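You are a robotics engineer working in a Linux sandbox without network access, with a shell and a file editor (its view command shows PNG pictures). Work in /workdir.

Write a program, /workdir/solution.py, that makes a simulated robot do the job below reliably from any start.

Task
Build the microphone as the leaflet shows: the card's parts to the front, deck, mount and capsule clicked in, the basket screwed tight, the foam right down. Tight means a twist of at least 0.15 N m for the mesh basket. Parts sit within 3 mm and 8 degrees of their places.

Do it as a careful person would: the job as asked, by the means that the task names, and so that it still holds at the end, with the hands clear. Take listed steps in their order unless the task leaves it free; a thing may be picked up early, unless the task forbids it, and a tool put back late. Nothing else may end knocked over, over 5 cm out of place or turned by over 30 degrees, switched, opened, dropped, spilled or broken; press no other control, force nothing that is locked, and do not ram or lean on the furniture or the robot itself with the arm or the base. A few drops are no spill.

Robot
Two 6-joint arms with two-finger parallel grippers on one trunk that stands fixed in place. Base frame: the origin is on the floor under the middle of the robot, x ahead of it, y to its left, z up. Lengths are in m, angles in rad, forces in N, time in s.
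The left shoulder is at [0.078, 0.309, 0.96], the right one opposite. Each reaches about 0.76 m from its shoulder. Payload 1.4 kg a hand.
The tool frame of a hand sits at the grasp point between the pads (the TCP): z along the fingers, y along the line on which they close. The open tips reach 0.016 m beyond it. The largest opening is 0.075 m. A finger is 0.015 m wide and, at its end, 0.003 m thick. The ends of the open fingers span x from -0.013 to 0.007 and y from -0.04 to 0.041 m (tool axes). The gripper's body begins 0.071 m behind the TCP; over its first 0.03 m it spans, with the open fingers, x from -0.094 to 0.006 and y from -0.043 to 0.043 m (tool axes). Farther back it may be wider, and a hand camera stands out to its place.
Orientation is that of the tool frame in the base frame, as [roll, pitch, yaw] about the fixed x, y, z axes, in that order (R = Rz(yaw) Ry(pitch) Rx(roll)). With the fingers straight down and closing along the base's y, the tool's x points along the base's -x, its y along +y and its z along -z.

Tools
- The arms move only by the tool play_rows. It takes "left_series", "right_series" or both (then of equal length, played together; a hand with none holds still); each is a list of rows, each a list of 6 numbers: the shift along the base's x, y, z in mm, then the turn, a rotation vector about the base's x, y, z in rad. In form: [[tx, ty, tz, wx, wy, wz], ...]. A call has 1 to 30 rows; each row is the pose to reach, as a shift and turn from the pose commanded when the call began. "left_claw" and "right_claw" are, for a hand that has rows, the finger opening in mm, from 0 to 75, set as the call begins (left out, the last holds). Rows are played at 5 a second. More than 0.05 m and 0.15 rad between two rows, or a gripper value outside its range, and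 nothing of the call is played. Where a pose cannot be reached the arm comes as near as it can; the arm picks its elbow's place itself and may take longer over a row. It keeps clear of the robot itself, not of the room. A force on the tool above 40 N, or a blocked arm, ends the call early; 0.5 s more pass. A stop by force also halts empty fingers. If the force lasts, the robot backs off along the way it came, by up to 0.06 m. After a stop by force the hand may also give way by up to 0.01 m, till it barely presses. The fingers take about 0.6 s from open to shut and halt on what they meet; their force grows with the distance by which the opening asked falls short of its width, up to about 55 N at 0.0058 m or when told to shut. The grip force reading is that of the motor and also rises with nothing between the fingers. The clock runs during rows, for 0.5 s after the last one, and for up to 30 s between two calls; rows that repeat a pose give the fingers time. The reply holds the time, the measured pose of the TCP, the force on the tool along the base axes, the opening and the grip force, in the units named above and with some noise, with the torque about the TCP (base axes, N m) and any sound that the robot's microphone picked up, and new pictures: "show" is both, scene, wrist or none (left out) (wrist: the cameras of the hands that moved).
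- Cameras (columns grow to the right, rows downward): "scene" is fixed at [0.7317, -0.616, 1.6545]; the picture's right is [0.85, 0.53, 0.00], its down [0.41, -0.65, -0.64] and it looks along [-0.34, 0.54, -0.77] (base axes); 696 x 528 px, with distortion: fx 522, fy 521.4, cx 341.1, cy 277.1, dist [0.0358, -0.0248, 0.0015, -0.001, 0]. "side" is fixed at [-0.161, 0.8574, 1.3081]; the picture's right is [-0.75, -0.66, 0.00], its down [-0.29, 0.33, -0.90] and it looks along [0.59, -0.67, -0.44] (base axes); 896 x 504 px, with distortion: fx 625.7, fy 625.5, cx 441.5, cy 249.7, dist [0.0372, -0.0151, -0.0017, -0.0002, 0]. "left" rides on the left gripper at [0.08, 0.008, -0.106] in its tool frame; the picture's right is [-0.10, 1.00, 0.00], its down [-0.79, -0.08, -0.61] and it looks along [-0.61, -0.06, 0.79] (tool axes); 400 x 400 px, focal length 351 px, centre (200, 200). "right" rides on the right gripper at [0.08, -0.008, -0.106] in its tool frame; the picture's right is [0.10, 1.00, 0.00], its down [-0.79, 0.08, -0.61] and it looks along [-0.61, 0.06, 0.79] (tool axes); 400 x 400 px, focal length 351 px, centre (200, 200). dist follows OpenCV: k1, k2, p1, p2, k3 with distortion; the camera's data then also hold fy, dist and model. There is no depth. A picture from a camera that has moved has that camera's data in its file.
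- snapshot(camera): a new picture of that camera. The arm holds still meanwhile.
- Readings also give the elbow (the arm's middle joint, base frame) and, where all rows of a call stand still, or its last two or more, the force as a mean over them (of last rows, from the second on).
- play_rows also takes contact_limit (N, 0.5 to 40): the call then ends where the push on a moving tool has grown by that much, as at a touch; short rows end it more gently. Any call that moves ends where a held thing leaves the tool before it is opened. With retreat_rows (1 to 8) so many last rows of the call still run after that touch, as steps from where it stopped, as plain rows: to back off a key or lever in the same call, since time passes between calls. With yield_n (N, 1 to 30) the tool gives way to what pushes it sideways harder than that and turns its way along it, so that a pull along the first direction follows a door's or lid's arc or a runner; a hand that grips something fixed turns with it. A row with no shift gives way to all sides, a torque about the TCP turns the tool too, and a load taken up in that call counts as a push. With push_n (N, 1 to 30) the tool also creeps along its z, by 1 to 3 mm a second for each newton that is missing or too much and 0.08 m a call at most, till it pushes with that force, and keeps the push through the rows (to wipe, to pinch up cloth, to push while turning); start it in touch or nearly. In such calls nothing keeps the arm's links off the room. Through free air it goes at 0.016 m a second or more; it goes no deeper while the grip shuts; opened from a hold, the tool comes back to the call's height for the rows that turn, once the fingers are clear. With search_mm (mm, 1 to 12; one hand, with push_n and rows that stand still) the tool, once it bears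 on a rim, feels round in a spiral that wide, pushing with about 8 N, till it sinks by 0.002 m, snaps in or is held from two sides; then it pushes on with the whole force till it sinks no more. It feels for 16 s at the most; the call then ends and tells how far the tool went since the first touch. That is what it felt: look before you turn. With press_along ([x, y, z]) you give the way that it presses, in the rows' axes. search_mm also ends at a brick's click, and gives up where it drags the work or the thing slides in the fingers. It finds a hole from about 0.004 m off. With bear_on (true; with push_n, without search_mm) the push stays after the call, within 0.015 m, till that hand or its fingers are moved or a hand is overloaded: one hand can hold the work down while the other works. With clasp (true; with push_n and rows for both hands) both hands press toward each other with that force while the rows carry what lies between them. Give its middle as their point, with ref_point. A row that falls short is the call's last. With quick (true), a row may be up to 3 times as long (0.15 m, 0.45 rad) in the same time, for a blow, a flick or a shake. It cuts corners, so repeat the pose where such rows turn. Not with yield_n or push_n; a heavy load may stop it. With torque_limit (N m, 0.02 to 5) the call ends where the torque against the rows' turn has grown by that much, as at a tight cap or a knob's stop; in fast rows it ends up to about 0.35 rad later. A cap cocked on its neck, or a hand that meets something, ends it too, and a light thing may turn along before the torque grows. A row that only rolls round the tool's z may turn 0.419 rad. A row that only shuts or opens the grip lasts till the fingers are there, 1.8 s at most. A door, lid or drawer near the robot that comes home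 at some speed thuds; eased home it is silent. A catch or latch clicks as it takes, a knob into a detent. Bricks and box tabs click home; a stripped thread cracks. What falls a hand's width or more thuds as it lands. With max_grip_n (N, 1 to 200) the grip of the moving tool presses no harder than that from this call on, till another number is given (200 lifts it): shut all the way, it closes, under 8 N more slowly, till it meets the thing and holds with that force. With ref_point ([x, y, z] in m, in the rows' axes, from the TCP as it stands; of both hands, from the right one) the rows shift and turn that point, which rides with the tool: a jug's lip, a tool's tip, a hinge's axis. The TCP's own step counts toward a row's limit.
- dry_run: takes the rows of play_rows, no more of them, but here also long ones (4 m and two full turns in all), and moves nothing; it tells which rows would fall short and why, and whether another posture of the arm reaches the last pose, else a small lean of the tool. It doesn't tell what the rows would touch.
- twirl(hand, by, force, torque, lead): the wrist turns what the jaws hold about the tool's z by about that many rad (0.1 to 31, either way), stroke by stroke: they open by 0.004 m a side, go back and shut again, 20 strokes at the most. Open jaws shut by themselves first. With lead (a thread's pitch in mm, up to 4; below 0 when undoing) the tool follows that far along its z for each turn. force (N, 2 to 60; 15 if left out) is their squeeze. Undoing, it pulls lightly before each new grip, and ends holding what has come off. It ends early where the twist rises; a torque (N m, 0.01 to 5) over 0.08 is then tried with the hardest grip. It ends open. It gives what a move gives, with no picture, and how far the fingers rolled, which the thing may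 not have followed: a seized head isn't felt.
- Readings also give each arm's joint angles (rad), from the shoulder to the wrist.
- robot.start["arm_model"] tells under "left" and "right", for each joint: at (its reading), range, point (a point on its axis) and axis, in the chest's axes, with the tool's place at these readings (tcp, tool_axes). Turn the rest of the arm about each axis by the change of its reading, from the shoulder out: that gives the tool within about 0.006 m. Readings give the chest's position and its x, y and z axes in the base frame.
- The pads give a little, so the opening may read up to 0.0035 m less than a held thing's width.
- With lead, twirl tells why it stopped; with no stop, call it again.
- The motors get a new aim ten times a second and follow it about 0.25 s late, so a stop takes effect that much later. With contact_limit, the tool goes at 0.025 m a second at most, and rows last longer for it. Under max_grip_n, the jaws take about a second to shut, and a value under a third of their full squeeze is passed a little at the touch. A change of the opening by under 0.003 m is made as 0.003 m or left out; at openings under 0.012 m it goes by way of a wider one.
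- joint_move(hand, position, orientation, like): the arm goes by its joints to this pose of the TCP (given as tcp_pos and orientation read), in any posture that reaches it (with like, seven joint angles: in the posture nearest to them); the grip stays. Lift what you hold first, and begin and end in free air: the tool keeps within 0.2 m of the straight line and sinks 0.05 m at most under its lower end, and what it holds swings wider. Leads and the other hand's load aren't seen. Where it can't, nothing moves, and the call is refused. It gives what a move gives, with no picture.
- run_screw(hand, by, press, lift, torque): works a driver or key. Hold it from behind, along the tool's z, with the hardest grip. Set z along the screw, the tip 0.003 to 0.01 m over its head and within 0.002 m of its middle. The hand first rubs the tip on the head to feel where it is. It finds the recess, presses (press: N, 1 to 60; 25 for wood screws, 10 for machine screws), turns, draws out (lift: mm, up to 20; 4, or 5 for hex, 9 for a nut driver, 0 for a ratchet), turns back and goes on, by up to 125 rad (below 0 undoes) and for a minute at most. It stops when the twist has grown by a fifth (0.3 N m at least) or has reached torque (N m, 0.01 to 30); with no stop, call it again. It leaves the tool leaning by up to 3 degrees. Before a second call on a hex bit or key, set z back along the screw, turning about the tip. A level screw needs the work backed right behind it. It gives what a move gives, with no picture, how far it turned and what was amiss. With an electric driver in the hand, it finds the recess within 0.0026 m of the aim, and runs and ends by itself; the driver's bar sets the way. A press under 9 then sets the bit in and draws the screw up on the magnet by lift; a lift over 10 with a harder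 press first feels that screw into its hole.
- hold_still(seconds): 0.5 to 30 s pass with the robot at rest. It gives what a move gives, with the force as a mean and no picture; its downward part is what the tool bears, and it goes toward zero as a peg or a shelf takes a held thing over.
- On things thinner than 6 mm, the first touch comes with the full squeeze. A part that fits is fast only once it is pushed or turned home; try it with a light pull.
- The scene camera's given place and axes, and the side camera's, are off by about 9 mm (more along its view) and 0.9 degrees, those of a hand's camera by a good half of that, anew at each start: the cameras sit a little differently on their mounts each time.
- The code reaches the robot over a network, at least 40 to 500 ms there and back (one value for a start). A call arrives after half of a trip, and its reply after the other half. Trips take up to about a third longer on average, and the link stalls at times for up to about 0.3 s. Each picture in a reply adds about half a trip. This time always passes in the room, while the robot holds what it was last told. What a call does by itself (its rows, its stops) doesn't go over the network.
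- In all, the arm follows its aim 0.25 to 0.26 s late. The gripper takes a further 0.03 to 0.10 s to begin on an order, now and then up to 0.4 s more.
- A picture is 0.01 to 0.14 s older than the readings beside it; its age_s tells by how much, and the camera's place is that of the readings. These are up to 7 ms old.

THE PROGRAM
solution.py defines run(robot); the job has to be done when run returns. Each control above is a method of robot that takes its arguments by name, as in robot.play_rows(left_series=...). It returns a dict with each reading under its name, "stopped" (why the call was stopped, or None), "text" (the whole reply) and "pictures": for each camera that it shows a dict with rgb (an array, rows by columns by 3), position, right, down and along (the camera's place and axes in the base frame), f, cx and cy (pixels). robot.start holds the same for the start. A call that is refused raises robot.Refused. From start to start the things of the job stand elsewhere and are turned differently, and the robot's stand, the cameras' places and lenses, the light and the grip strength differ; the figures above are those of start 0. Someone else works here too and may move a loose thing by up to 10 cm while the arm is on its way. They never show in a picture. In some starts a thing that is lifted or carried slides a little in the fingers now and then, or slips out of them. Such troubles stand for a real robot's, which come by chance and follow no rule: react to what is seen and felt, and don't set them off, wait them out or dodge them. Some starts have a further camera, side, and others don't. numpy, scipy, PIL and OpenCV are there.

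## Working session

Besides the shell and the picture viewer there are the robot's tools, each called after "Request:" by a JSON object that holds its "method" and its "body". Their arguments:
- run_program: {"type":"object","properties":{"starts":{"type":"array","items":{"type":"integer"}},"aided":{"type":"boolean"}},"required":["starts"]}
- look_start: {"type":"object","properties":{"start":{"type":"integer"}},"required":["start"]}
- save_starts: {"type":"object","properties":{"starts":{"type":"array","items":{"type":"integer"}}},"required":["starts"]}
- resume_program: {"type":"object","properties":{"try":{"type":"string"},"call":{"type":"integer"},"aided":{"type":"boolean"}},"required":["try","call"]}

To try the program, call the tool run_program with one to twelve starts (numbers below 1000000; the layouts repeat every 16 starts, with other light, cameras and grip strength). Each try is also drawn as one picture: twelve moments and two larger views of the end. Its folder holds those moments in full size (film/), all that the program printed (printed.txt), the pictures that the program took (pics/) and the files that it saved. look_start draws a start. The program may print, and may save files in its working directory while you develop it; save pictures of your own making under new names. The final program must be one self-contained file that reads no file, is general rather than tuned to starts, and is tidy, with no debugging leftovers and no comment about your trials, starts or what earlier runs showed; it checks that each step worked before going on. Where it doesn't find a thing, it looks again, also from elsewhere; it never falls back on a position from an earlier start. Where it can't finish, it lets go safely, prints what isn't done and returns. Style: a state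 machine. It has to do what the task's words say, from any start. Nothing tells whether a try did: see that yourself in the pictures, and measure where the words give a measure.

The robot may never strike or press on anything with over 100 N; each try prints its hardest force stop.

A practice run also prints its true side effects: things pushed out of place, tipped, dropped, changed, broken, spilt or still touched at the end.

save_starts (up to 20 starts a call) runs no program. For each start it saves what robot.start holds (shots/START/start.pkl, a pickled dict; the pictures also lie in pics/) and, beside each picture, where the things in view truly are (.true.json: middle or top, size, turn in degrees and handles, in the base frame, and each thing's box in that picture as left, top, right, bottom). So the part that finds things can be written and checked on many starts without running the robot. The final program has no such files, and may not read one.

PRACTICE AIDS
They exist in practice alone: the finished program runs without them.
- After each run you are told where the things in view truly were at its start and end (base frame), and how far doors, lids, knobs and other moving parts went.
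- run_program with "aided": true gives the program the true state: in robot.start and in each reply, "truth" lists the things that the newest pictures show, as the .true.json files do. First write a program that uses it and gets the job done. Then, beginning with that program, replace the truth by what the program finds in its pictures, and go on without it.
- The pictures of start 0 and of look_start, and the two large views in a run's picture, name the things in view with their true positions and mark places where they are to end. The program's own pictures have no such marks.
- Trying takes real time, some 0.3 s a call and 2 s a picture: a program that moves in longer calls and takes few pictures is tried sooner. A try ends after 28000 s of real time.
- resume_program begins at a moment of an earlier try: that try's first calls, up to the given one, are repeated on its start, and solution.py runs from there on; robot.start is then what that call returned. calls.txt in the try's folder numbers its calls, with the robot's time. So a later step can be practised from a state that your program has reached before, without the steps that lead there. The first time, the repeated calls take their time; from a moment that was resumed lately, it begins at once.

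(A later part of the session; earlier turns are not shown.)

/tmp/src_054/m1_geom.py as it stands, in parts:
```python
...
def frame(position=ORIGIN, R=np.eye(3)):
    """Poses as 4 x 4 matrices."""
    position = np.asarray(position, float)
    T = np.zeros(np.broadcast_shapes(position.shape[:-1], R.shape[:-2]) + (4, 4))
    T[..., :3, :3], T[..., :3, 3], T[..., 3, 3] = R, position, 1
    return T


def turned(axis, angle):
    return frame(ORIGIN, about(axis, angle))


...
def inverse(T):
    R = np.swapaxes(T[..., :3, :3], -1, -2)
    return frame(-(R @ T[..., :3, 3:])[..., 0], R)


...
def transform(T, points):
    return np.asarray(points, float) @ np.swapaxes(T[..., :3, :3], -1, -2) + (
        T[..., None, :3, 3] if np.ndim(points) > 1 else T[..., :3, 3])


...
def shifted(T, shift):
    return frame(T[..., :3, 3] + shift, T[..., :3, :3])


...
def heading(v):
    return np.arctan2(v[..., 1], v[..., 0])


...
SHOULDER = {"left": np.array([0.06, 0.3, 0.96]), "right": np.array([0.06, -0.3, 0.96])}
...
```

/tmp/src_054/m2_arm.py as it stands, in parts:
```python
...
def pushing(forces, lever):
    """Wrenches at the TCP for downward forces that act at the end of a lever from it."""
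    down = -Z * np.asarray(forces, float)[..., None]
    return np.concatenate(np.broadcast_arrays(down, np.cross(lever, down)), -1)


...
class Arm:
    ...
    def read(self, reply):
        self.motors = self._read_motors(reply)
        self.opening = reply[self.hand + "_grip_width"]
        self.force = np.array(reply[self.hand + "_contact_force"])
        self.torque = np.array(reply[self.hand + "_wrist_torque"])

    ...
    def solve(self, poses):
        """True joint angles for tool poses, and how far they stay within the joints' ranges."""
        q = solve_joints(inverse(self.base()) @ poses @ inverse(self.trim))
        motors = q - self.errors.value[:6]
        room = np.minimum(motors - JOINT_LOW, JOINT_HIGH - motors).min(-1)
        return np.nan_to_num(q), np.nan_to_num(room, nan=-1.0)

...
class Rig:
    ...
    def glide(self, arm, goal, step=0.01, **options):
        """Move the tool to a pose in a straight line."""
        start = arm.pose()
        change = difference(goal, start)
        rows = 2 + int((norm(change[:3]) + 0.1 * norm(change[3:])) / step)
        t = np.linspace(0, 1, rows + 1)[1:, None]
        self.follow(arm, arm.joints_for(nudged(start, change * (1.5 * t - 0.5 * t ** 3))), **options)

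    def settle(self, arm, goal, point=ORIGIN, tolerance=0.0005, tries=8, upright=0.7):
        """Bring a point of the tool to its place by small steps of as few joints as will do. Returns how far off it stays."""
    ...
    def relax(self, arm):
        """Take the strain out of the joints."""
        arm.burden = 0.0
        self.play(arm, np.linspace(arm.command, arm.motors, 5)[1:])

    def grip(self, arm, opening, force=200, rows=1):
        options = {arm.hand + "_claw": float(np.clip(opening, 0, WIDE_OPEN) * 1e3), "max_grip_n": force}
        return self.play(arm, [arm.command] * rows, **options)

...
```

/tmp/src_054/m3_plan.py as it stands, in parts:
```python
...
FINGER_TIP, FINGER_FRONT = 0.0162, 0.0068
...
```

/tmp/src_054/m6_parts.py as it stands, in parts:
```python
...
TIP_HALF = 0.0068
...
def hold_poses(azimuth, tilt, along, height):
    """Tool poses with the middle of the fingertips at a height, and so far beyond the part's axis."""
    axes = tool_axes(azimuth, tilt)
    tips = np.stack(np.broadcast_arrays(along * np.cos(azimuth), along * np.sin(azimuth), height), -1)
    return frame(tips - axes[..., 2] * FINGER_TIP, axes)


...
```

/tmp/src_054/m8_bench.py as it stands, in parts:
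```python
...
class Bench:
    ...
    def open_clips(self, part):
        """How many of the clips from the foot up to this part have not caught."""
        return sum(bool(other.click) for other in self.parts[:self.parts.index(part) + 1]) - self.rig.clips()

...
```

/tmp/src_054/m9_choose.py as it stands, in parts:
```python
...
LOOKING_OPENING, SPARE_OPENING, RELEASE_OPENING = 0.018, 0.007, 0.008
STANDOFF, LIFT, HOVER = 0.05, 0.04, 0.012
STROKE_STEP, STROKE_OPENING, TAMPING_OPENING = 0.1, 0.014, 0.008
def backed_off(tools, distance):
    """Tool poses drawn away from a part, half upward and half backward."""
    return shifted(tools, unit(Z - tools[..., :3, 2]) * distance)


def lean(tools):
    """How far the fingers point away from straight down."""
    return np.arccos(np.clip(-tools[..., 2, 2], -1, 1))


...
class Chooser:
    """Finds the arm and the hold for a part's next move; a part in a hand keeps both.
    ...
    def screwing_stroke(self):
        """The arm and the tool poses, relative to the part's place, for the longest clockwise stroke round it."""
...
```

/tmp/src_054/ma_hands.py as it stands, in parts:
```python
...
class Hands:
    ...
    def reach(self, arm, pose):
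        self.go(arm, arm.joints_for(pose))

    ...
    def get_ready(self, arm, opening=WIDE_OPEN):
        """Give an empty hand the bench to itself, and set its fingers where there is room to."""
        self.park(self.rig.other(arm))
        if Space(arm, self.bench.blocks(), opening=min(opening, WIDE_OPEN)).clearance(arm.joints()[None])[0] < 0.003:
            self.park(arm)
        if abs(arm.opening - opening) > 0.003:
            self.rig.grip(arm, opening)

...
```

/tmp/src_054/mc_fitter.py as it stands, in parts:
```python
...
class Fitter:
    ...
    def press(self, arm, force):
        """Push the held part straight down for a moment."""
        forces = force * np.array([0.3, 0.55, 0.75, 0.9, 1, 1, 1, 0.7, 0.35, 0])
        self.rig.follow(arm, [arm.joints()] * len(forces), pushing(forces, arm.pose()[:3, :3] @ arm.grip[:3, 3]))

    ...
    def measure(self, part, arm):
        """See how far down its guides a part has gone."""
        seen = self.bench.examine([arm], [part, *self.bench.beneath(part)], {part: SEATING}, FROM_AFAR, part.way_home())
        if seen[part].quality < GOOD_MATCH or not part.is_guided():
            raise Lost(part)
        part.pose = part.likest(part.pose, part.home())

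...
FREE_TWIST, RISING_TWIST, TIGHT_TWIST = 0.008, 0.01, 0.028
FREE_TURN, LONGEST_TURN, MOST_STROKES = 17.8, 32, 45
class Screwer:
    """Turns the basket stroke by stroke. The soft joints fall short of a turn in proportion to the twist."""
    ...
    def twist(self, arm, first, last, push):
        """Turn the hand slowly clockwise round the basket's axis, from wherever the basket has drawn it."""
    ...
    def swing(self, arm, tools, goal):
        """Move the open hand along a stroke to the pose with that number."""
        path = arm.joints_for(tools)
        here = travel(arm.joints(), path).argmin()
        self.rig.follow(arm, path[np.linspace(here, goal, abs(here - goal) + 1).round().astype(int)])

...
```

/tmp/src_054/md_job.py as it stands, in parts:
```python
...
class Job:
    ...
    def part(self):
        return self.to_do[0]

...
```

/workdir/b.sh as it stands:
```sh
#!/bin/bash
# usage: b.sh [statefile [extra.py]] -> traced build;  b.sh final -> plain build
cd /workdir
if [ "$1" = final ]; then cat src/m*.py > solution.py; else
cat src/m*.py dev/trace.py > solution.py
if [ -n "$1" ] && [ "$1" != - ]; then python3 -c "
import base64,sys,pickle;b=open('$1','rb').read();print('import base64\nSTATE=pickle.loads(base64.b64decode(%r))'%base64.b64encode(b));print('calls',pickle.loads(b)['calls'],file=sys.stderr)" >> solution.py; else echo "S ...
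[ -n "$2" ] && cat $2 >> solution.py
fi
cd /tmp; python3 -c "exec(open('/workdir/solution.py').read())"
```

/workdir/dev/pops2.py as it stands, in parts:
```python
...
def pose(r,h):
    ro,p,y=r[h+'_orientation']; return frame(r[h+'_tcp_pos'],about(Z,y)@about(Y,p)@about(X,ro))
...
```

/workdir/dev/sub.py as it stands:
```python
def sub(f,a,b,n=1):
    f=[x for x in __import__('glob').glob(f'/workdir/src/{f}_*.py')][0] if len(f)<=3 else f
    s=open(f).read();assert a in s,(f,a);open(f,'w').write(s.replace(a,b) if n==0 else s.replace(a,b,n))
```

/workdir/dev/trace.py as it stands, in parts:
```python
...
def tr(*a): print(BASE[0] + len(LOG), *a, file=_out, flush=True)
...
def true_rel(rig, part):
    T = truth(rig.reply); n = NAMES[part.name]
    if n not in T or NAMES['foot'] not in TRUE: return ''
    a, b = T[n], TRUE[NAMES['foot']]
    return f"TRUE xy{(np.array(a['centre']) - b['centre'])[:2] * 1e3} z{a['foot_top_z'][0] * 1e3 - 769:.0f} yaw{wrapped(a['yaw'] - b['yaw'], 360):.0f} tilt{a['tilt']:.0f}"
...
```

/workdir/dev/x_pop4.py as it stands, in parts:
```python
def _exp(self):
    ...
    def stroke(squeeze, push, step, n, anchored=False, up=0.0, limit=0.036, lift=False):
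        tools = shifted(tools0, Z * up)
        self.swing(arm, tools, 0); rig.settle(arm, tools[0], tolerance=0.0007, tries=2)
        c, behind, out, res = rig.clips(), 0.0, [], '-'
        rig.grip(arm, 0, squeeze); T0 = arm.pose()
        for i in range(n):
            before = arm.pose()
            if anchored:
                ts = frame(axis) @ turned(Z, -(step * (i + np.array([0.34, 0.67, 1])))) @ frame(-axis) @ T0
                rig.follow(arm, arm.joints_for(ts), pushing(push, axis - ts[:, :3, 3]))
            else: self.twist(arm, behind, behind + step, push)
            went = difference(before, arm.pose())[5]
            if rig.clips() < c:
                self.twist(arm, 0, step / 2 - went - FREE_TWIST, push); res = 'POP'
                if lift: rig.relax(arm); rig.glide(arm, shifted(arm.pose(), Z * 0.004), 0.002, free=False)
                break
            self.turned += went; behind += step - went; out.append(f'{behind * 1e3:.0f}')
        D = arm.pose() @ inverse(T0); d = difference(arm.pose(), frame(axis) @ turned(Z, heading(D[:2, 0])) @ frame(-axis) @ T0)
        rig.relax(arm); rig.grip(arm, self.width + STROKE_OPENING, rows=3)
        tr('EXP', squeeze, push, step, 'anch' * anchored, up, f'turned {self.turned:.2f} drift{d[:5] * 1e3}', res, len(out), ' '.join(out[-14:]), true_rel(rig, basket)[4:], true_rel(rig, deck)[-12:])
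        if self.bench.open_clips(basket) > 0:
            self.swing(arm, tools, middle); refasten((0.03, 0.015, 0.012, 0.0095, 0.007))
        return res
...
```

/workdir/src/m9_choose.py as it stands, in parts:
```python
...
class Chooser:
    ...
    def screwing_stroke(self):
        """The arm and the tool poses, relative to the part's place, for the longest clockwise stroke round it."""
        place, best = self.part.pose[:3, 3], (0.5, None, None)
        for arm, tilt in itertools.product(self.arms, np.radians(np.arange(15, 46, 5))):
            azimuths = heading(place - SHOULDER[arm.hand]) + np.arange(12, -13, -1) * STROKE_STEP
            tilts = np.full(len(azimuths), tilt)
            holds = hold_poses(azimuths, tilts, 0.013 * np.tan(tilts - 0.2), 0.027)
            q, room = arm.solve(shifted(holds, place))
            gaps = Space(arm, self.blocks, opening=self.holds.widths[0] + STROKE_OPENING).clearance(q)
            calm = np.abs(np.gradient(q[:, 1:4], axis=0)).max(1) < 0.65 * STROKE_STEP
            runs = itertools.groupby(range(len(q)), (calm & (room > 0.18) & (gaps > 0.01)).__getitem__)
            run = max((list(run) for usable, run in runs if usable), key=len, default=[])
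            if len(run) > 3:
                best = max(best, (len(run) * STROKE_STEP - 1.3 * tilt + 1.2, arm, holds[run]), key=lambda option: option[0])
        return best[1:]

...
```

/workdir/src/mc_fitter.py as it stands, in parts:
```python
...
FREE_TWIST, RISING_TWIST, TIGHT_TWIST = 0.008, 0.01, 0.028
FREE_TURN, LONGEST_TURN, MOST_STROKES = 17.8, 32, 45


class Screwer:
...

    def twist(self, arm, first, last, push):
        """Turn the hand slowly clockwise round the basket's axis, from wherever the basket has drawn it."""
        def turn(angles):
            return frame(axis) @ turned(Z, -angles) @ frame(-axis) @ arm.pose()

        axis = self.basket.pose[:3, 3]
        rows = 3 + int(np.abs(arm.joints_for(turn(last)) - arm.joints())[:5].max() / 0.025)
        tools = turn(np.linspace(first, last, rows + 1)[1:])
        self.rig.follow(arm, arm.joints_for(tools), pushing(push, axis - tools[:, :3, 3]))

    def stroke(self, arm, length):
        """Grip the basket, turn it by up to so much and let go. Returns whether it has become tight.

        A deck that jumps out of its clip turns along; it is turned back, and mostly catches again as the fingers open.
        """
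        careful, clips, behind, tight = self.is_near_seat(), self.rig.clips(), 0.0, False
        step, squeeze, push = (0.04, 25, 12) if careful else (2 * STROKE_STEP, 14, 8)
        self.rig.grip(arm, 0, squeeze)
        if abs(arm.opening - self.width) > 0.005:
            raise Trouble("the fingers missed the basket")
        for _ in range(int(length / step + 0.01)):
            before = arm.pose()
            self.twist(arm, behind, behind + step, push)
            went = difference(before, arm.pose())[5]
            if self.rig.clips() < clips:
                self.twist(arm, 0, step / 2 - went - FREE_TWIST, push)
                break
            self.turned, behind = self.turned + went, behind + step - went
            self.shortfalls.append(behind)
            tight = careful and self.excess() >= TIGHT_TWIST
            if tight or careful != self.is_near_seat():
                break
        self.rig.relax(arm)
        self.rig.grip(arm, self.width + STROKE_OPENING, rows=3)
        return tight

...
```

```bash
cd /workdir; cat src/ma_hands.py | sed -n 1,230p; ls runs | tail -12; cat runs/058*/trace.txt | grep -E "EXP|STUCK" | cut -c1-260
```

```text
# ----------------------------------------------------------------------------- handling

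SOFT_GRIP = 0.0035
GOOD_MATCH, SURE_MATCH = 0.5, 0.8
PARKED = {hand: frame((0.24, 0.38 * np.sign(SHOULDER[hand][1]), 1.0), tool_axes(0, 0.1)) for hand in HANDS}


class Lost(Trouble):
    """A part is not where it was thought to be."""

    def __init__(self, part):
        super().__init__(f"the {part.name} is not where it was expected")
        self.part = part


class Hands:
    """Moves the arms about, and picks parts up and puts them down."""

    def __init__(self, bench):
        self.bench, self.rig = bench, bench.rig

    def go(self, arm, q, clear_way=True):
        """Move by a free route; the other arm makes way if it has to."""
        route = self.bench.space(arm).route(arm.joints(), q)
        if route is None and clear_way:
            self.park(self.rig.other(arm))
            route = self.bench.space(arm).route(arm.joints(), q)
        if route is None:
            raise Trouble("there is no free route")
        self.rig.follow(arm, sampled(route, 0.03 if arm.held else 0.04))
        self.check_grip(arm)

    def reach(self, arm, pose):
        self.go(arm, arm.joints_for(pose))

    def park(self, arm):
        q = arm.solve(PARKED[arm.hand])[0]
        if travel(arm.joints(), q) > 0.03:
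            self.go(arm, q, clear_way=False)
        if not arm.held and arm.opening < WIDE_OPEN - 0.005:
            self.rig.grip(arm, WIDE_OPEN)

    def get_ready(self, arm, opening=WIDE_OPEN):
        """Give an empty hand the bench to itself, and set its fingers where there is room to."""
        self.park(self.rig.other(arm))
        if Space(arm, self.bench.blocks(), opening=min(opening, WIDE_OPEN)).clearance(arm.joints()[None])[0] < 0.003:
            self.park(arm)
        if abs(arm.opening - opening) > 0.003:
            self.rig.grip(arm, opening)

    def withdraw(self, arm, distance=0.04):
        """Draw the open fingers away from what lies between them."""
        pose = arm.pose()
        ways = unit([Z - pose[:3, 2], Z - 3 * pose[:3, 2], -pose[:3, 2], Z, Z - X, 0.3 * Z - X])
        for goal in shifted(pose, np.vstack([ways, ways / 2]) * distance):
            if arm.solve(goal)[1] > -0.01:
                self.rig.glide(arm, goal, 0.007)
                return

    def watch(self, arm, point, poses, across):
        """Bring the other hand's camera to see a point from aside and across a direction, clear of this arm at these poses."""
        watcher = self.rig.other(arm)
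        q, sight = camera_poses(watcher, point, (0.17, 0.42), (200, 150), 10000)
        eyes = (watcher.pose(q) @ watcher.camera_seat())[:, :3, 3]
        bodies = [self.bench.body(arm, arm.solve(pose)[0]) for pose in poses]
        other = tuple(np.concatenate(part) for part in zip(*bodies))
        far = norm(eyes - point)
        cost = (8 * far + 30 * np.maximum(far - 0.3, 0) + 2.5 * (unit(sight[:, :2]) @ unit(across[:2])) ** 2
                + 4 * (sight[:, 2] + 0.42) ** 2 + 0.5 * travel(watcher.joints(), q))
        space = Space(watcher, self.bench.blocks(), other)
        for rows in np.array_split(np.argsort(cost), 1 + len(q) // 200):
            gaps = space.clearance(q[rows])
            if np.any(gaps > 0.028):
                self.go(watcher, q[rows[np.where(gaps > 0.028, cost[rows] - 15 * gaps, np.inf).argmin()]], clear_way=False)
                return watcher
        raise Trouble("the other hand finds no place to look from")

    @staticmethod
    def is_gripping(arm):
        return arm.opening > 0.4 * min(arm.width, 0.012)

    def check_grip(self, arm):
        """Make sure that the fingers have not closed on nothing."""
        if arm.held and not self.is_gripping(arm):
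            raise Trouble(f"the {arm.held.name} slipped out")

    def opening_for(self, arm, part, tool, width):
        """The widest opening for the fingers that the things round a part allow."""
        q = arm.solve(backed_off(tool, np.array([[0], [0.015]])))[0]
        spares = np.array([LOOKING_OPENING, 0.014, 0.01, SPARE_OPENING])
        gaps = np.array([Space(arm, self.bench.blocks([part]), opening=min(width + spare, WIDE_OPEN)).clearance(q).min()
                         for spare in spares])
        return width + spares[np.argmax(gaps >= np.minimum(0.3 * spares, gaps[-1] - 0.0003))]

    def sight(self, arm, part, stages=FROM_AFAR):
        """Measure the pose of a part that lies before the hand, also after it has shifted or rolled a little."""
        bench, expected = self.bench, part.pose
        if part.is_guided():
            quality = bench.examine([arm], [part, *bench.beneath(part)], {part: SEATING}, stages)[part].quality
        elif (quality := bench.examine([arm], [part], {part: AT_REST}, stages)[part].quality) < SURE_MATCH and part is not bench.foot:
            x, y, yaw = grid(np.linspace(-0.024, 0.024, 13), np.linspace(-0.024, 0.024, 13), np.linspace(-0.3, 0.3, 5))
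            trials = nudged(expected @ frame(part.shape.centre), np.c_[x, y, 0 * x, 0 * x, 0 * x, yaw]) @ frame(-part.shape.centre)
            quality = bench.examine([arm], [part], {part: AT_REST}, stages, trials)[part].quality
        if quality < GOOD_MATCH:
            raise Lost(part)

    def approach(self, arm, part, tool):
        """Bring the open fingers round a part, getting into line before they come near it. Returns whether they are there."""
        stops, step = np.array([0.036, 0.026, 0.016, 0]), 0.01
        narrow = Space(arm, [], opening=max(arm.opening - 0.016, 0))
        near = narrow.gap(arm.solve(backed_off(tool, stops[1:3, None]))[0], [block.moved(part.pose) for block in part.hull]) < 0
        for stop in stops[np.argmax([*near, True]):]:
            self.rig.glide(arm, backed_off(tool, stop + 0.001 + 0.001 * bool(stop)), step)
            if self.rig.settle(arm, backed_off(tool, stop), Z * 0.01, 0.001 if stop else 0.0008) > (0.006 if stop else 0.004):
                return False
            step = 0.004
        return True

    def take(self, part, move):
        """Grip a part with the hold chosen for a move."""
        arm = move.arm
        self.get_ready(arm, move.width + LOOKING_OPENING)
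        part.pose = part.pose @ inverse(move.turn)
        self.reach(arm, backed_off(part.pose @ move.hold, STANDOFF))
        expected = part.middle()
        self.sight(arm, part)
        if norm(part.middle() - expected) > 0.012:
            raise Lost(part)
        tool = part.pose @ move.hold
        opening = self.opening_for(arm, part, tool, move.width)
        self.rig.grip(arm, opening)
        there = self.approach(arm, part, tool)
        grip = inverse(arm.pose()) @ part.pose
        if there:
            self.rig.grip(arm, 0 if part.squeeze else move.width - SOFT_GRIP, part.squeeze or 200)
        if not there or part.squeeze and abs(arm.opening - move.width + 0.0009) > min(0.004, 0.4 * move.width):
            self.rig.grip(arm, opening)
            self.withdraw(arm)
            raise Lost(part) if there else Trouble(f"the fingers do not get round the {part.name}")
        arm.held, arm.width = part, arm.opening
        arm.grip = shifted(grip, -Y * transform(grip, move.hold[:3, 3])[1])

    def lift(self, arm, height=LIFT):
        arm.burden = 1.1 * arm.held.weight
        self.rig.glide(arm, shifted(arm.pose(), Z * height), 0.006, free=False)
        arm.burden = arm.held.weight
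        self.check_grip(arm)

    def find_in_hand(self, arm, arms=None):
        """Measure how the part sits in the hand, also after it has slid. Returns whether it shows there."""
        part, arms, grip = arm.held, arms or [arm], arm.grip
        if self.bench.examine(arms, [part])[part].quality > 0.65:
            return True
        x, z, turn = grid(np.linspace(-0.016, 0.016, 9), np.linspace(-0.016, 0.016, 9), np.linspace(-0.6, 0.6, 9))
        slides = frame(Z * 0.01) @ frame(np.c_[x, 0 * x, z], about(Y, turn)) @ frame(-Z * 0.01)
        shows = self.bench.examine(arms, [part], trials=arm.pose() @ slides @ grip)[part].quality > 0.4
        arm.grip = arm.grip if shows else grip
        return shows

    def let_go(self, arm, play=RELEASE_OPENING):
        part = arm.held
        self.rig.relax(arm)
        part.pose = arm.pose() @ arm.grip
        self.rig.grip(arm, arm.opening + play + 0.001)
        arm.held = None
        self.withdraw(arm)

    def put(self, arm, pose):
        """Set the held part down."""
        part = arm.held
        self.reach(arm, shifted(pose @ inverse(arm.grip), Z * 0.025))
        if part is not self.bench.foot:
            self.find_in_hand(arm)
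        tool = pose @ inverse(arm.grip)
        self.rig.glide(arm, shifted(tool, Z * 0.008), 0.005)
        self.rig.settle(arm, shifted(tool, Z * 0.006), arm.grip[:3, 3], 0.002, 3)
        self.rig.glide(arm, shifted(tool, -Z * 0.003), 0.002, free=False)
        self.leave(arm, pose)

    def slide(self, arm, pose):
        """Slide the gripped part over the mat. The arm bears its weight meanwhile, but not at the end of the call."""
        start, t = arm.pose(), np.linspace(-0.3, 1.4, 15)
        tools = nudged(start, difference(pose @ inverse(arm.grip), start) * np.clip(t, 0, 1)[:, None])
        borne = np.interp(t, [-0.45, 0, 1, 1.4], [0, 1, 1, 0]) * arm.held.weight
        try:
            self.rig.follow(arm, arm.joints_for(tools), pushing(-borne, tools[:, :3, :3] @ arm.grip[:3, 3]))
        finally:
            self.leave(arm, pose)

    def leave(self, arm, pose):
        """Let go of a part that has been brought to a pose on the mat, and see where it has come to rest."""
        part = arm.held
        self.let_go(arm)
        part.pose = nudged(pose, difference(part.pose, pose) * [1, 1, 0, 0, 0, 1])
        self.sight(arm, part, (25, *FROM_AFAR))

    def lay_down(self, arm):
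        """Get rid of the held part at a near place on the mat."""
        move = Chooser(self.bench, arm.held).putting_down()
        if move is None:
            raise Trouble(f"there is no place to put the {arm.held.name}")
        self.put(arm, move.goal)

    def come_clear(self, arm):
        """After a trouble: see what the hand still holds, and raise it from whatever it is near."""
        if not arm.burden:
            self.rig.relax(arm)
        part, shows = arm.held, True
        if part:
            shows = self.is_gripping(arm) and (part is self.bench.foot or self.find_in_hand(arm))
            part.pose = arm.pose() @ arm.grip
            if not self.is_gripping(arm) or not (shows or part.squeeze):
                arm.held, arm.burden = None, 0.0
                self.bench.lose(part)
        if arm.held and part.is_guided():
            if part.rise() < part.engaged + 0.002:
                self.let_go(arm)
            else:
                self.lift(arm, part.mouths[0] + HOVER - part.rise())
        space = self.bench.space(arm, self.bench.lost)
        exits = [q for q in space.exits(arm.joints()) if space.is_free(arm.joints(), q, 0.01)]
        if exits and arm.pose()[2, 3] < MAT + 0.13:
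            self.rig.follow(arm, sampled([arm.joints(), max(exits, key=lambda q: arm.pose(q)[2, 3])], 0.015))
        if arm.held and not shows:
            self.lay_down(arm)
053_start98
053_start99
054_start100
054_start101
054_start102
054_start104
054_start105
054_start106
055_start83
056_start83
057_start83
058_start83
553 EXP 14 8 0.2  0.0 turned 2.40 drift[  0.1   0.6  -3.5 -11.2   4.2] - 12 4 4 5 9 8 8 2 -1 4 4 1 -0  xy[0. 0.] z141 yaw-99 tilt0  yaw-1 tilt0
581 EXP 25 8 0.04 anch 0.0 turned 3.28 drift[-1.   0.1 -1.7  1.   1. ] - 22 4 1 4 4 3 2 -1 4 4 2 1 5 3 2  xy[0. 0.] z141 yaw-148 tilt0 2 yaw0 tilt0
610 EXP 25 8 0.04 anch 0.0 turned 4.15 drift[-1.3 -0.6 -2.1 -0.7  4.5] - 22 4 0 -0 -0 2 1 2 1 2 2 1 0 3 3  xy[0. 0.] z141 yaw162 tilt0 2 yaw0 tilt0
637 EXP 25 8 0.04  0.03 turned 5.03 drift[ -1.6  -0.9  -3.6  38.3 -44.6] - 22 -0 1 1 2 1 1 3 -1 0 0 0 2 1 4  xy[0. 0.] z140 yaw112 tilt0 2 yaw0 tilt0
664 EXP 25 8 0.04 anch 0.03 turned 5.91 drift[-0.7 -0.4 -2.  -0.2  3.3] - 22 1 1 4 -1 1 1 1 3 -0 3 -1 7 2 -1  xy[0. 0.] z140 yaw62 tilt0 2 yaw0 tilt0
691 EXP 19 5 0.04  0.0 turned 6.79 drift[ -1.7  -0.4  -2.2  34.  -21.6] - 22 -1 2 0 -1 -0 -3 -2 -0 1 -1 -2 1 2 2  xy[0. 0.] z140 yaw13 tilt0  yaw-1 tilt0
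717 EXP 25 8 0.04  0.0 turned 7.43 drift[ -1.7  -0.8   1.6  47.8 -42.2] POP 16 5 2 0 -0 -1 -0 1 -2 1 -0 -2 -2 -1 0  xy[ 0. -1.] z141 yaw-27 tilt0  yaw-1 tilt0
751 EXP 14 8 0.2  0.0 turned 9.82 drift[ -1.9   1.5  -5.5 -15.3  -2.9] - 12 7 3 8 7 8 8 4 4 7 7 4 7  xy[ 0. -1.] z140 yaw-157 tilt0  yaw-1 tilt0
759 EXP refasten 0.03 open 1 ['29.3 122 yaw-1 tilt0', '29.4 122 yaw-1 tilt0', '26:29.3 122 yaw-1 tilt0 w44.7', '32:29.2 122 yaw-1 tilt0 w44.4'] TRUE xy[ 0. -1.] z122 yaw-1 tilt0
767 EXP refasten 0.015 open 1 ['15.8 122 yaw-1 tilt0', '15.8 122 yaw-1 tilt0', '26:15.8 122 yaw-1 tilt0 w44.7', '32:15.7 122 yaw-1 tilt0 w44.7'] TRUE xy[ 0. -1.] z122 yaw-1 tilt0
774 EXP refasten 0.012 open 1 ['11.8 122 yaw-1 tilt0', '11.8 122 yaw-1 tilt0', '26:11.8 122 yaw-1 tilt0 w44.7', '32:11.8 122 yaw-1 tilt0 w44.7'] TRUE xy[ 0. -1.] z122 yaw-1 tilt0
781 EXP refasten 0.0095 open 1 ['10.2 122 yaw-1 tilt0', '11.8 123 yaw-1 tilt2', '26:11.8 123 yaw-1 tilt2 w45.2', '32:11.7 123 yaw-1 tilt2 w45.2'] TRUE xy[0. 0.] z123 yaw-1 tilt0
792 EXP refasten 0.007 open 1 ['10.8 123 yaw-1 tilt0', '11.4 123 yaw-2 tilt2', '26:11.6 123 yaw-2 tilt2 w45.2', '32:11.5 123 yaw-2 tilt2 w45.2'] TRUE xy[ 0. -1.] z122 yaw-2 tilt3
793 STUCK
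```

```bash
cd /workdir; python3 - <<'E'
exec(open('dev/sub.py').read())
sub('mc','''    def twist(self, arm, first, last, push):
        """Turn the hand slowly clockwise round the basket's axis, from wherever the basket has drawn it."""
        def turn(angles):
            return frame(axis) @ turned(Z, -angles) @ frame(-axis) @ arm.pose()
''','''    def twist(self, arm, start, first, last):
        """Turn the hand slowly clockwise round the basket's axis, between two angles from a pose."""
        def turn(angles):
            return frame(axis) @ turned(Z, -angles) @ frame(-axis) @ start
''')
sub('mc','''pushing(push, axis - tools[:, :3, 3]))''','''pushing(SCREWING_PUSH, axis - tools[:, :3, 3]))''')
sub('mc','''FREE_TURN, LONGEST_TURN, MOST_STROKES = 17.8, 32, 45
''','''FREE_TURN, LONGEST_TURN, MOST_STROKES = 17.8, 32, 45
SCREWING_PUSH, MOST_STEPS = 8, 22
''')
sub('mc','''        A deck that jumps out of its clip turns along; it is turned back, and mostly catches again as the fingers open.
''','''        On the free thread the light grip goes on from wherever the basket has drawn it. The firm grip near the seat
        keeps to the pose in which it closed, lest it lever the deck out of its clip.
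        A deck that jumps out turns along; it is turned back, and mostly catches again as the fingers open.
''')
sub('mc','''        step, squeeze, push = (0.04, 25, 12) if careful else (2 * STROKE_STEP, 14, 8)
''','''        step, squeeze = (0.04, 25) if careful else (2 * STROKE_STEP, 14)
''')
sub('mc','''        for _ in range(int(length / step + 0.01)):
            before = arm.pose()
            self.twist(arm, behind, behind + step, push)
''','''        start, aim = arm.pose(), 0.0
        for _ in range(min(int(length / step + 0.01), MOST_STEPS)):
            before = arm.pose()
            self.twist(arm, start, aim, aim + step)
''')
sub('mc','''self.twist(arm, 0, step / 2 - went - FREE_TWIST, push)''','''self.twist(arm, arm.pose(), 0, step / 2 - went - FREE_TWIST)''')
sub('mc','''            self.shortfalls.append(behind)
''','''            start, aim = (start, aim + step) if careful else (arm.pose(), behind)
            self.shortfalls.append(behind)
''')
sub('m9','''place, best = self.part.pose[:3, 3], (0.5, None, None)''','''place, best = self.part.pose[:3, 3], (-np.inf, None, None)''')
sub('m9','''best = max(best, (len(run) * STROKE_STEP - 1.3 * tilt + 1.2, arm, holds[run]), key=lambda option: option[0])''','''best = max(best, (len(run) * STROKE_STEP - 1.3 * abs(tilt - 0.45), arm, holds[run]), key=lambda option: option[0])''')
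E
cat > dev/x_pin1.py <<'E'

def _exp(self):
    basket, rig = self.basket, self.rig; deck = basket.base
    arm, holds = Chooser(self.bench, basket).screwing_stroke(); middle = len(holds) // 2
    tr('EXP lean', np.degrees(lean(holds[0])), len(holds), arm.hand)
    self.hands.get_ready(arm, self.width + LOOKING_OPENING)
    self.hands.reach(arm, backed_off(shifted(holds[middle], basket.pose[:3, 3]), STANDOFF))
    self.fitter.measure(basket, arm)
    tools = shifted(holds, basket.pose[:3, 3]); rig.glide(arm, tools[middle]); axis = basket.pose[:3, 3]
    is_open = lambda: self.bench.open_clips(basket) > 0
    def pinch(deg, a, h, forces=(26, 32)):
        t = np.radians(deg); az = heading(axis - SHOULDER[arm.hand])
        low = shifted(hold_poses(np.array([az]), np.array([t]), a / 1e3 - TIP_HALF * np.cos(t), h / 1e3 - TIP_HALF * np.sin(t))[0], deck.pose[:3, 3])
        if arm.solve(low)[1] < 0.05: tr('EXP unreachable', deg); return
        rig.glide(arm, shifted(low, Z * 0.015), 0.008); rig.glide(arm, low, 0.005); rig.settle(arm, low, Z * FINGER_TIP, 0.0007, 4)
        arm.grip = inverse(arm.pose()) @ deck.pose; out = []
        def tip():
            c = transform(arm.pose(), [-TIP_HALF, 0, FINGER_TIP]) - deck.pose[:3, 3]
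            return f'a{(c[0] * np.cos(az) + c[1] * np.sin(az)) * 1e3:.1f} h{c[2] * 1e3:.1f} w{arm.opening * 1e3:.1f} {true_rel(rig, deck)[-15:]}'
        out.append(tip()); rig.grip(arm, 0, 55); out.append(tip())
        for force in forces:
            if is_open():
                try: self.fitter.press(arm, force)
                except Trouble as e: out.append(str(e))
                out.append(f'{force}:{tip()}')
        rig.relax(arm); rig.grip(arm, self.width + STROKE_OPENING, rows=3)
        tr('EXP pinch', deg, a, h, 'OPEN' if is_open() else 'CLICKED', out, true_rel(rig, deck))
        rig.glide(arm, shifted(low, Z * 0.015), 0.008)
    def pop():
        for k in range(6):
            rig.glide(arm, tools[middle], 0.008)
            self.swing(arm, tools, 0); rig.settle(arm, tools[0], tolerance=0.0007, tries=2)
            rig.grip(arm, 0, 35); n = 0
            for n in range(min(22, len(tools) * 2)):
                self.twist(arm, arm.pose() @ turned(X, 0.006) @ turned(Y, -0.006), 0, 0.04)
                if is_open():
                    rig.relax(arm); rig.glide(arm, shifted(arm.pose(), Z * 0.004), 0.002, free=False)
                    break
            rig.relax(arm); rig.grip(arm, self.width + STROKE_OPENING, rows=3)
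            tr('EXP pop try', n, is_open(), true_rel(rig, deck), true_rel(rig, basket))
            self.swing(arm, tools, middle)
            if is_open(): return
        raise Stop
    self.swing(arm, tools, 0); rig.settle(arm, tools[0], tolerance=0.0007, tries=2); self.stroke(arm, (len(tools) - 1) * STROKE_STEP); self.swing(arm, tools, middle)
    for trial in TRIALS:
        if not is_open(): pop()
        pinch(*trial)
    raise Stop
TRIALS = [(45, 0, 11), (45, 3, 11), (45, -3, 11), (55, 0, 11), (55, 3, 12), (55, -3, 11), (35, 0, 10), (35, 4, 10), (45, 0, 8), (45, 6, 11), (65, 0, 12), (65, 3, 13)]
Screwer.tighten = _exp
E
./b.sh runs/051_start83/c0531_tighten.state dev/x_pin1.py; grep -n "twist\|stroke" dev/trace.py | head
```

```text
83:def _stroked(s, r, arm, length):
85:    return f'    stroke {s.turned:.1f} {r} ' + ' '.join(f'{t * 1e3:.0f}' for t in tw) + (f" deck{wrapped(d['yaw'] - TRUE['microphone foot']['yaw'], 180):.0f}" if d else '')
86:wrap(Screwer, 'stroke', _stroked)
calls 531
```

Request:
{"method": "resume_program", "body": {"try": "051_start83", "call": 531, "aided": true}}

```text
start 83: the program ran to its end; ended at 1946 s after 151 calls; force stops 0; side effects: none; picture: runs/059_start83/film.png
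truly, at the start (base frame, m): microphone foot middle [0.376, -0.025, 0.833], turned 149.0 degrees; circuit card middle [0.348, 0.095, 0.802], turned -89.0 degrees; body tube middle [0.491, -0.006, 0.809], turned 98.0 degrees; foam hood middle [0.383, -0.31, 0.801], turned -147.0 degrees; capsule deck middle [0.437, 0.187, 0.78], turned -89.0 degrees; capsule mount middle [0.337, 0.198, 0.774], turned 3.0 degrees; microphone capsule middle [0.33, -0.177, 0.774], turned 137.0 degrees; mesh basket middle [0.451, -0.168, 0.804], turned -89.0 degrees; microphone kit board middle [0.402, -0.034, 0.779], turned -89.0 degrees; cassette deck rewind button middle [0.595, 0.085, 0.826], slid to -0.0 (shut 0.0, open 0.002); cassette deck power switch middle [0.609, 0.16, 0.835], turned to 0.0 degrees (shut 0.0, open 50.0); cassette deck play button middle [0.595, 0.045, 0.826], slid to -0.0 (shut 0.0, open 0.002); cassette deck input knob middle [0.61, -0.145, 0.831], turned to 162.0 degrees (shut 0.0, open 270.0); cassette deck dub button middle [0.595, -0.075, 0.826], slid to -0.0 (shut 0.0, open 0.002); cassette deck forward button middle [0.595, 0.005, 0.826], slid to -0.0 (shut 0.0, open 0.002); disc writer write button middle [0.58, -0.287, 0.802], slid to -0.0 (shut 0.0, open 0.002)
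truly, at the end (base frame, m): microphone foot middle [0.363, -0.008, 0.833], turned -90.0 degrees; body tube middle [0.363, -0.007, 0.857], turned 124.0 degrees; foam hood middle [0.383, -0.311, 0.801], turned -147.0 degrees; capsule deck middle [0.363, -0.008, 0.903], turned -91.0 degrees; mesh basket middle [0.363, -0.008, 0.946], turned 169.0 degrees; microphone kit board middle [0.402, -0.034, 0.779], turned -89.0 degrees; cassette deck forward button middle [0.595, 0.005, 0.826], slid to -0.0 (shut 0.0, open 0.002); cassette deck stop button middle [0.595, -0.035, 0.826], slid to -0.0 (shut 0.0, open 0.002); cassette deck play button middle [0.595, 0.045, 0.826], slid to -0.0 (shut 0.0, open 0.002); cassette deck dub button middle [0.595, -0.075, 0.826], slid to -0.0 (shut 0.0, open 0.002); cassette deck rewind button middle [0.595, 0.085, 0.826], slid to -0.0 (shut 0.0, open 0.002); microphone leaflet middle [0.429, 0.55, 0.893], turned -89.0 degrees; cassette deck input knob middle [0.61, -0.145, 0.831], turned to 162.0 degrees (shut 0.0, open 270.0); battery drawer middle [0.482, -0.025, 0.638], slid to 0.0 (shut 0.0, open 0.336); cassette deck power switch middle [0.609, 0.16, 0.835], turned to 0.0 degrees (shut 0.0, open 50.0); cassette deck middle [0.665, 0.005, 0.794], turned -90.0 degrees
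truly, parts that move: cassette deck rewind button slides from 0 (shut) to 2 (open) mm: -0 at the start, -0 to -0 on the way, -0 at the end; cassette deck power switch turns from 0 (shut) to 50 (open) degrees: 0 at the start, 0 to 0 on the way, 0 at the end; cassette deck play button slides from 0 (shut) to 2 (open) mm: -0 at the start, -0 to -0 on the way, -0 at the end; cassette deck input knob turns from 0 (shut) to 270 (open) degrees: 162 at the start, 162 to 162 on the way, 162 at the end; cassette deck dub button slides from 0 (shut) to 2 (open) mm: -0 at the start, -0 to -0 on the way, -0 at the end; cassette deck forward button slides from 0 (shut) to 2 (open) mm: -0 at the start, -0 to -0 on the way, -0 at the end; disc writer write button slides from 0 (shut) to 2 (open) mm: -0 at the start, -0 to -0 on the way, -0 at the end; cassette deck stop button slides from 0 (shut) to 2 (open) mm: -0 at the start, -0 to -0 on the way, -0 at the end
```

```bash
cd /workdir; grep -E "EXP|STUCK|stroke|TROUBLE|Error" runs/059_start83/trace.txt | cut -c1-330; tail -5 runs/059_start83/printed.txt
```

```text
531 EXP lean 25.000000000000004 25 right
553     stroke 2.4 False 2 3 2 3 3 -1 3 1 2 5 4 6 deck0
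565 EXP pop try 0 True TRUE xy[0. 0.] z123 yaw0 tilt0 TRUE xy[0. 0.] z142 yaw-100 tilt0
574 EXP pinch 45 0 11 OPEN ['a0.5 h10.7 w58.6 z123 yaw0 tilt0', 'a0.5 h10.8 w44.7 z123 yaw0 tilt0', '26:a0.5 h10.6 w44.7 z123 yaw0 tilt0', '32:a0.4 h10.7 w44.7 z123 yaw0 tilt0'] TRUE xy[0. 0.] z123 yaw0 tilt0
584 EXP pinch 45 3 11 OPEN ['a3.2 h10.9 w58.9 z123 yaw0 tilt0', 'a3.2 h10.9 w44.9 z123 yaw0 tilt0', '26:a3.2 h10.7 w44.9 z123 yaw0 tilt0', '32:a3.2 h10.6 w44.9 z123 yaw0 tilt0'] TRUE xy[1. 0.] z123 yaw0 tilt0
594 EXP pinch 45 -3 11 OPEN ['a-2.8 h10.2 w58.9 z123 yaw0 tilt0', 'a-2.9 h10.3 w44.4 z123 yaw0 tilt0', '26:a-2.8 h10.2 w44.4 z123 yaw0 tilt0', '32:a-2.9 h10.3 w44.4 123 yaw-1 tilt0'] TRUE xy[1. 0.] z123 yaw-1 tilt0
604 EXP pinch 55 0 11 OPEN ['a-0.5 h10.9 w59.4 123 yaw-1 tilt0', 'a-0.5 h10.9 w44.7 123 yaw-1 tilt0', '26:a-0.6 h10.8 w44.7 123 yaw-1 tilt0', 'a move ended early (stopped in row 11 (right hand): the arm was blocked (hand on something outside); the commanded pose is now the measured one)', '32:a-1.1 h10.6 w44.7 123 yaw-1 tilt0'] 
613 EXP pinch 55 3 12 OPEN ['a3.0 h12.1 w58.6 123 yaw-2 tilt0', 'a3.0 h12.1 w44.9 123 yaw-2 tilt0', '26:a3.0 h12.1 w44.9 123 yaw-2 tilt0', 'a move ended early (stopped in row 11 (right hand): the arm was blocked (hand on something outside); the commanded pose is now the measured one)', '32:a2.8 h12.0 w44.9 123 yaw-2 tilt0'] TRUE
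623 EXP pinch 55 -3 11 OPEN ['a-3.0 h10.1 w58.9 123 yaw-2 tilt0', 'a-3.1 h10.2 w44.7 123 yaw-2 tilt0', '26:a-3.1 h9.9 w44.7 123 yaw-2 tilt0', 'a move ended early (stopped in row 11 (right hand): the arm was blocked; the commanded pose is now the measured one)', '32:a-3.5 h10.1 w44.4 123 yaw-2 tilt1'] TRUE xy[0. 0.] z123 yaw-2 ti
633 EXP pinch 35 0 10 OPEN ['a0.2 h10.5 w59.4 123 yaw-2 tilt0', 'a0.0 h10.4 w44.9 z123 yaw0 tilt0', '26:a0.0 h10.4 w44.9 z123 yaw0 tilt0', '32:a-0.1 h10.3 w44.9 123 yaw-1 tilt0'] TRUE xy[0. 0.] z123 yaw-1 tilt0
643 EXP pinch 35 4 10 OPEN ['a3.8 h9.9 w58.9 123 yaw-1 tilt0', 'a4.0 h10.4 w45.2 123 yaw-4 tilt2', '26:a4.1 h10.0 w45.2 123 yaw-4 tilt2', '32:a4.1 h9.9 w45.2 123 yaw-4 tilt2'] TRUE xy[1. 0.] z122 yaw-1 tilt3
652 EXP pinch 45 0 8 OPEN ['a0.2 h7.3 w59.2 123 yaw-1 tilt0', 'a0.2 h7.3 w44.7 123 yaw-1 tilt0', '26:a0.2 h7.1 w44.7 123 yaw-1 tilt0', '32:a0.2 h7.2 w44.7 123 yaw-1 tilt0'] TRUE xy[0. 0.] z123 yaw-1 tilt0
660 EXP pinch 45 6 11 OPEN ['a6.3 h11.3 w58.9 123 yaw-1 tilt0', 'a6.3 h11.3 w44.9 123 yaw-1 tilt0', '26:a6.3 h11.1 w44.9 123 yaw-1 tilt0', '32:a6.3 h11.1 w44.9 123 yaw-1 tilt0'] TRUE xy[0. 0.] z123 yaw-2 tilt0
671 EXP pinch 65 0 12 OPEN ['a-0.2 h12.3 w58.9 123 yaw-2 tilt0', 'a-0.2 h12.3 w44.7 123 yaw-2 tilt0', 'a move ended early (stopped in row 6 (right hand): the arm was blocked (hand on something outside); the commanded pose is now the measured one)', '26:a-0.1 h11.9 w44.7 123 yaw-2 tilt0', 'a move ended early (stopped in row 6 (ri
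681 EXP pinch 65 3 13 OPEN ['a3.2 h13.1 w58.6 123 yaw-2 tilt0', 'a3.2 h13.1 w44.7 123 yaw-2 tilt0', 'a move ended early (stopped in row 6 (right hand): the arm was blocked (hand on something outside); the commanded pose is now the measured one)', '26:a3.1 h13.0 w44.7 123 yaw-2 tilt0', 'a move ended early (stopped in row 6 (right
```

```bash
cd /workdir; ls -d runs/042* runs/050_start78; grep -l "refasten" runs/*/trace.txt | tr '\n' ' '; echo; cat dev/stack.py; grep -n -i -E "refasten|pop|snap" runs/050_start78/trace.txt | cut -c1-220 | tail -30
```

```text
runs/042_start3
runs/050_start78
runs/043_start0/trace.txt runs/058_start83/trace.txt 
"""usage: stack.py RUN a b hand [names]: forces and true poses by call"""
import pickle,sys,numpy as np
np.set_printoptions(precision=1,suppress=True,linewidth=200)
d=pickle.load(open(f'/workdir/runs/{sys.argv[1]}/log.pkl','rb'));h=sys.argv[4];names=sys.argv[5:]
for n in range(int(sys.argv[2]),int(sys.argv[3])+1):
    l=d['log'][n-d['base']-1];r=l['reply'];t=r.get('truth') or [];t=t['things'] if isinstance(t,dict) else t
    s=''
    for x in t:
        for k in names:
            if x['name'].endswith(k): s+=f" {k}{(np.array(x['centre'])*1e3).round().astype(int)}y{x['yaw']:.0f}t{x['tilt']:.0f}"
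    a=l['args'];print(n,len(a.get(h+'_series',[])),a.get(h+'_claw',''),'F',np.array(r[h+'_contact_force']),'T',np.array(r[h+'_wrist_torque'])*10,r.get('heard') or '',s)
83:240 HEARD snap
101:277 HEARD snap
118:308 HEARD snap
141:389 HEARD pop
142:392 HEARD snap
151:524 HEARD pop
152:527 HEARD snap
154:542 HEARD pop
155:545 HEARD snap
157:553 HEARD pop
175:587 HEARD snap
177:597 HEARD pop
191:631 HEARD snap
```

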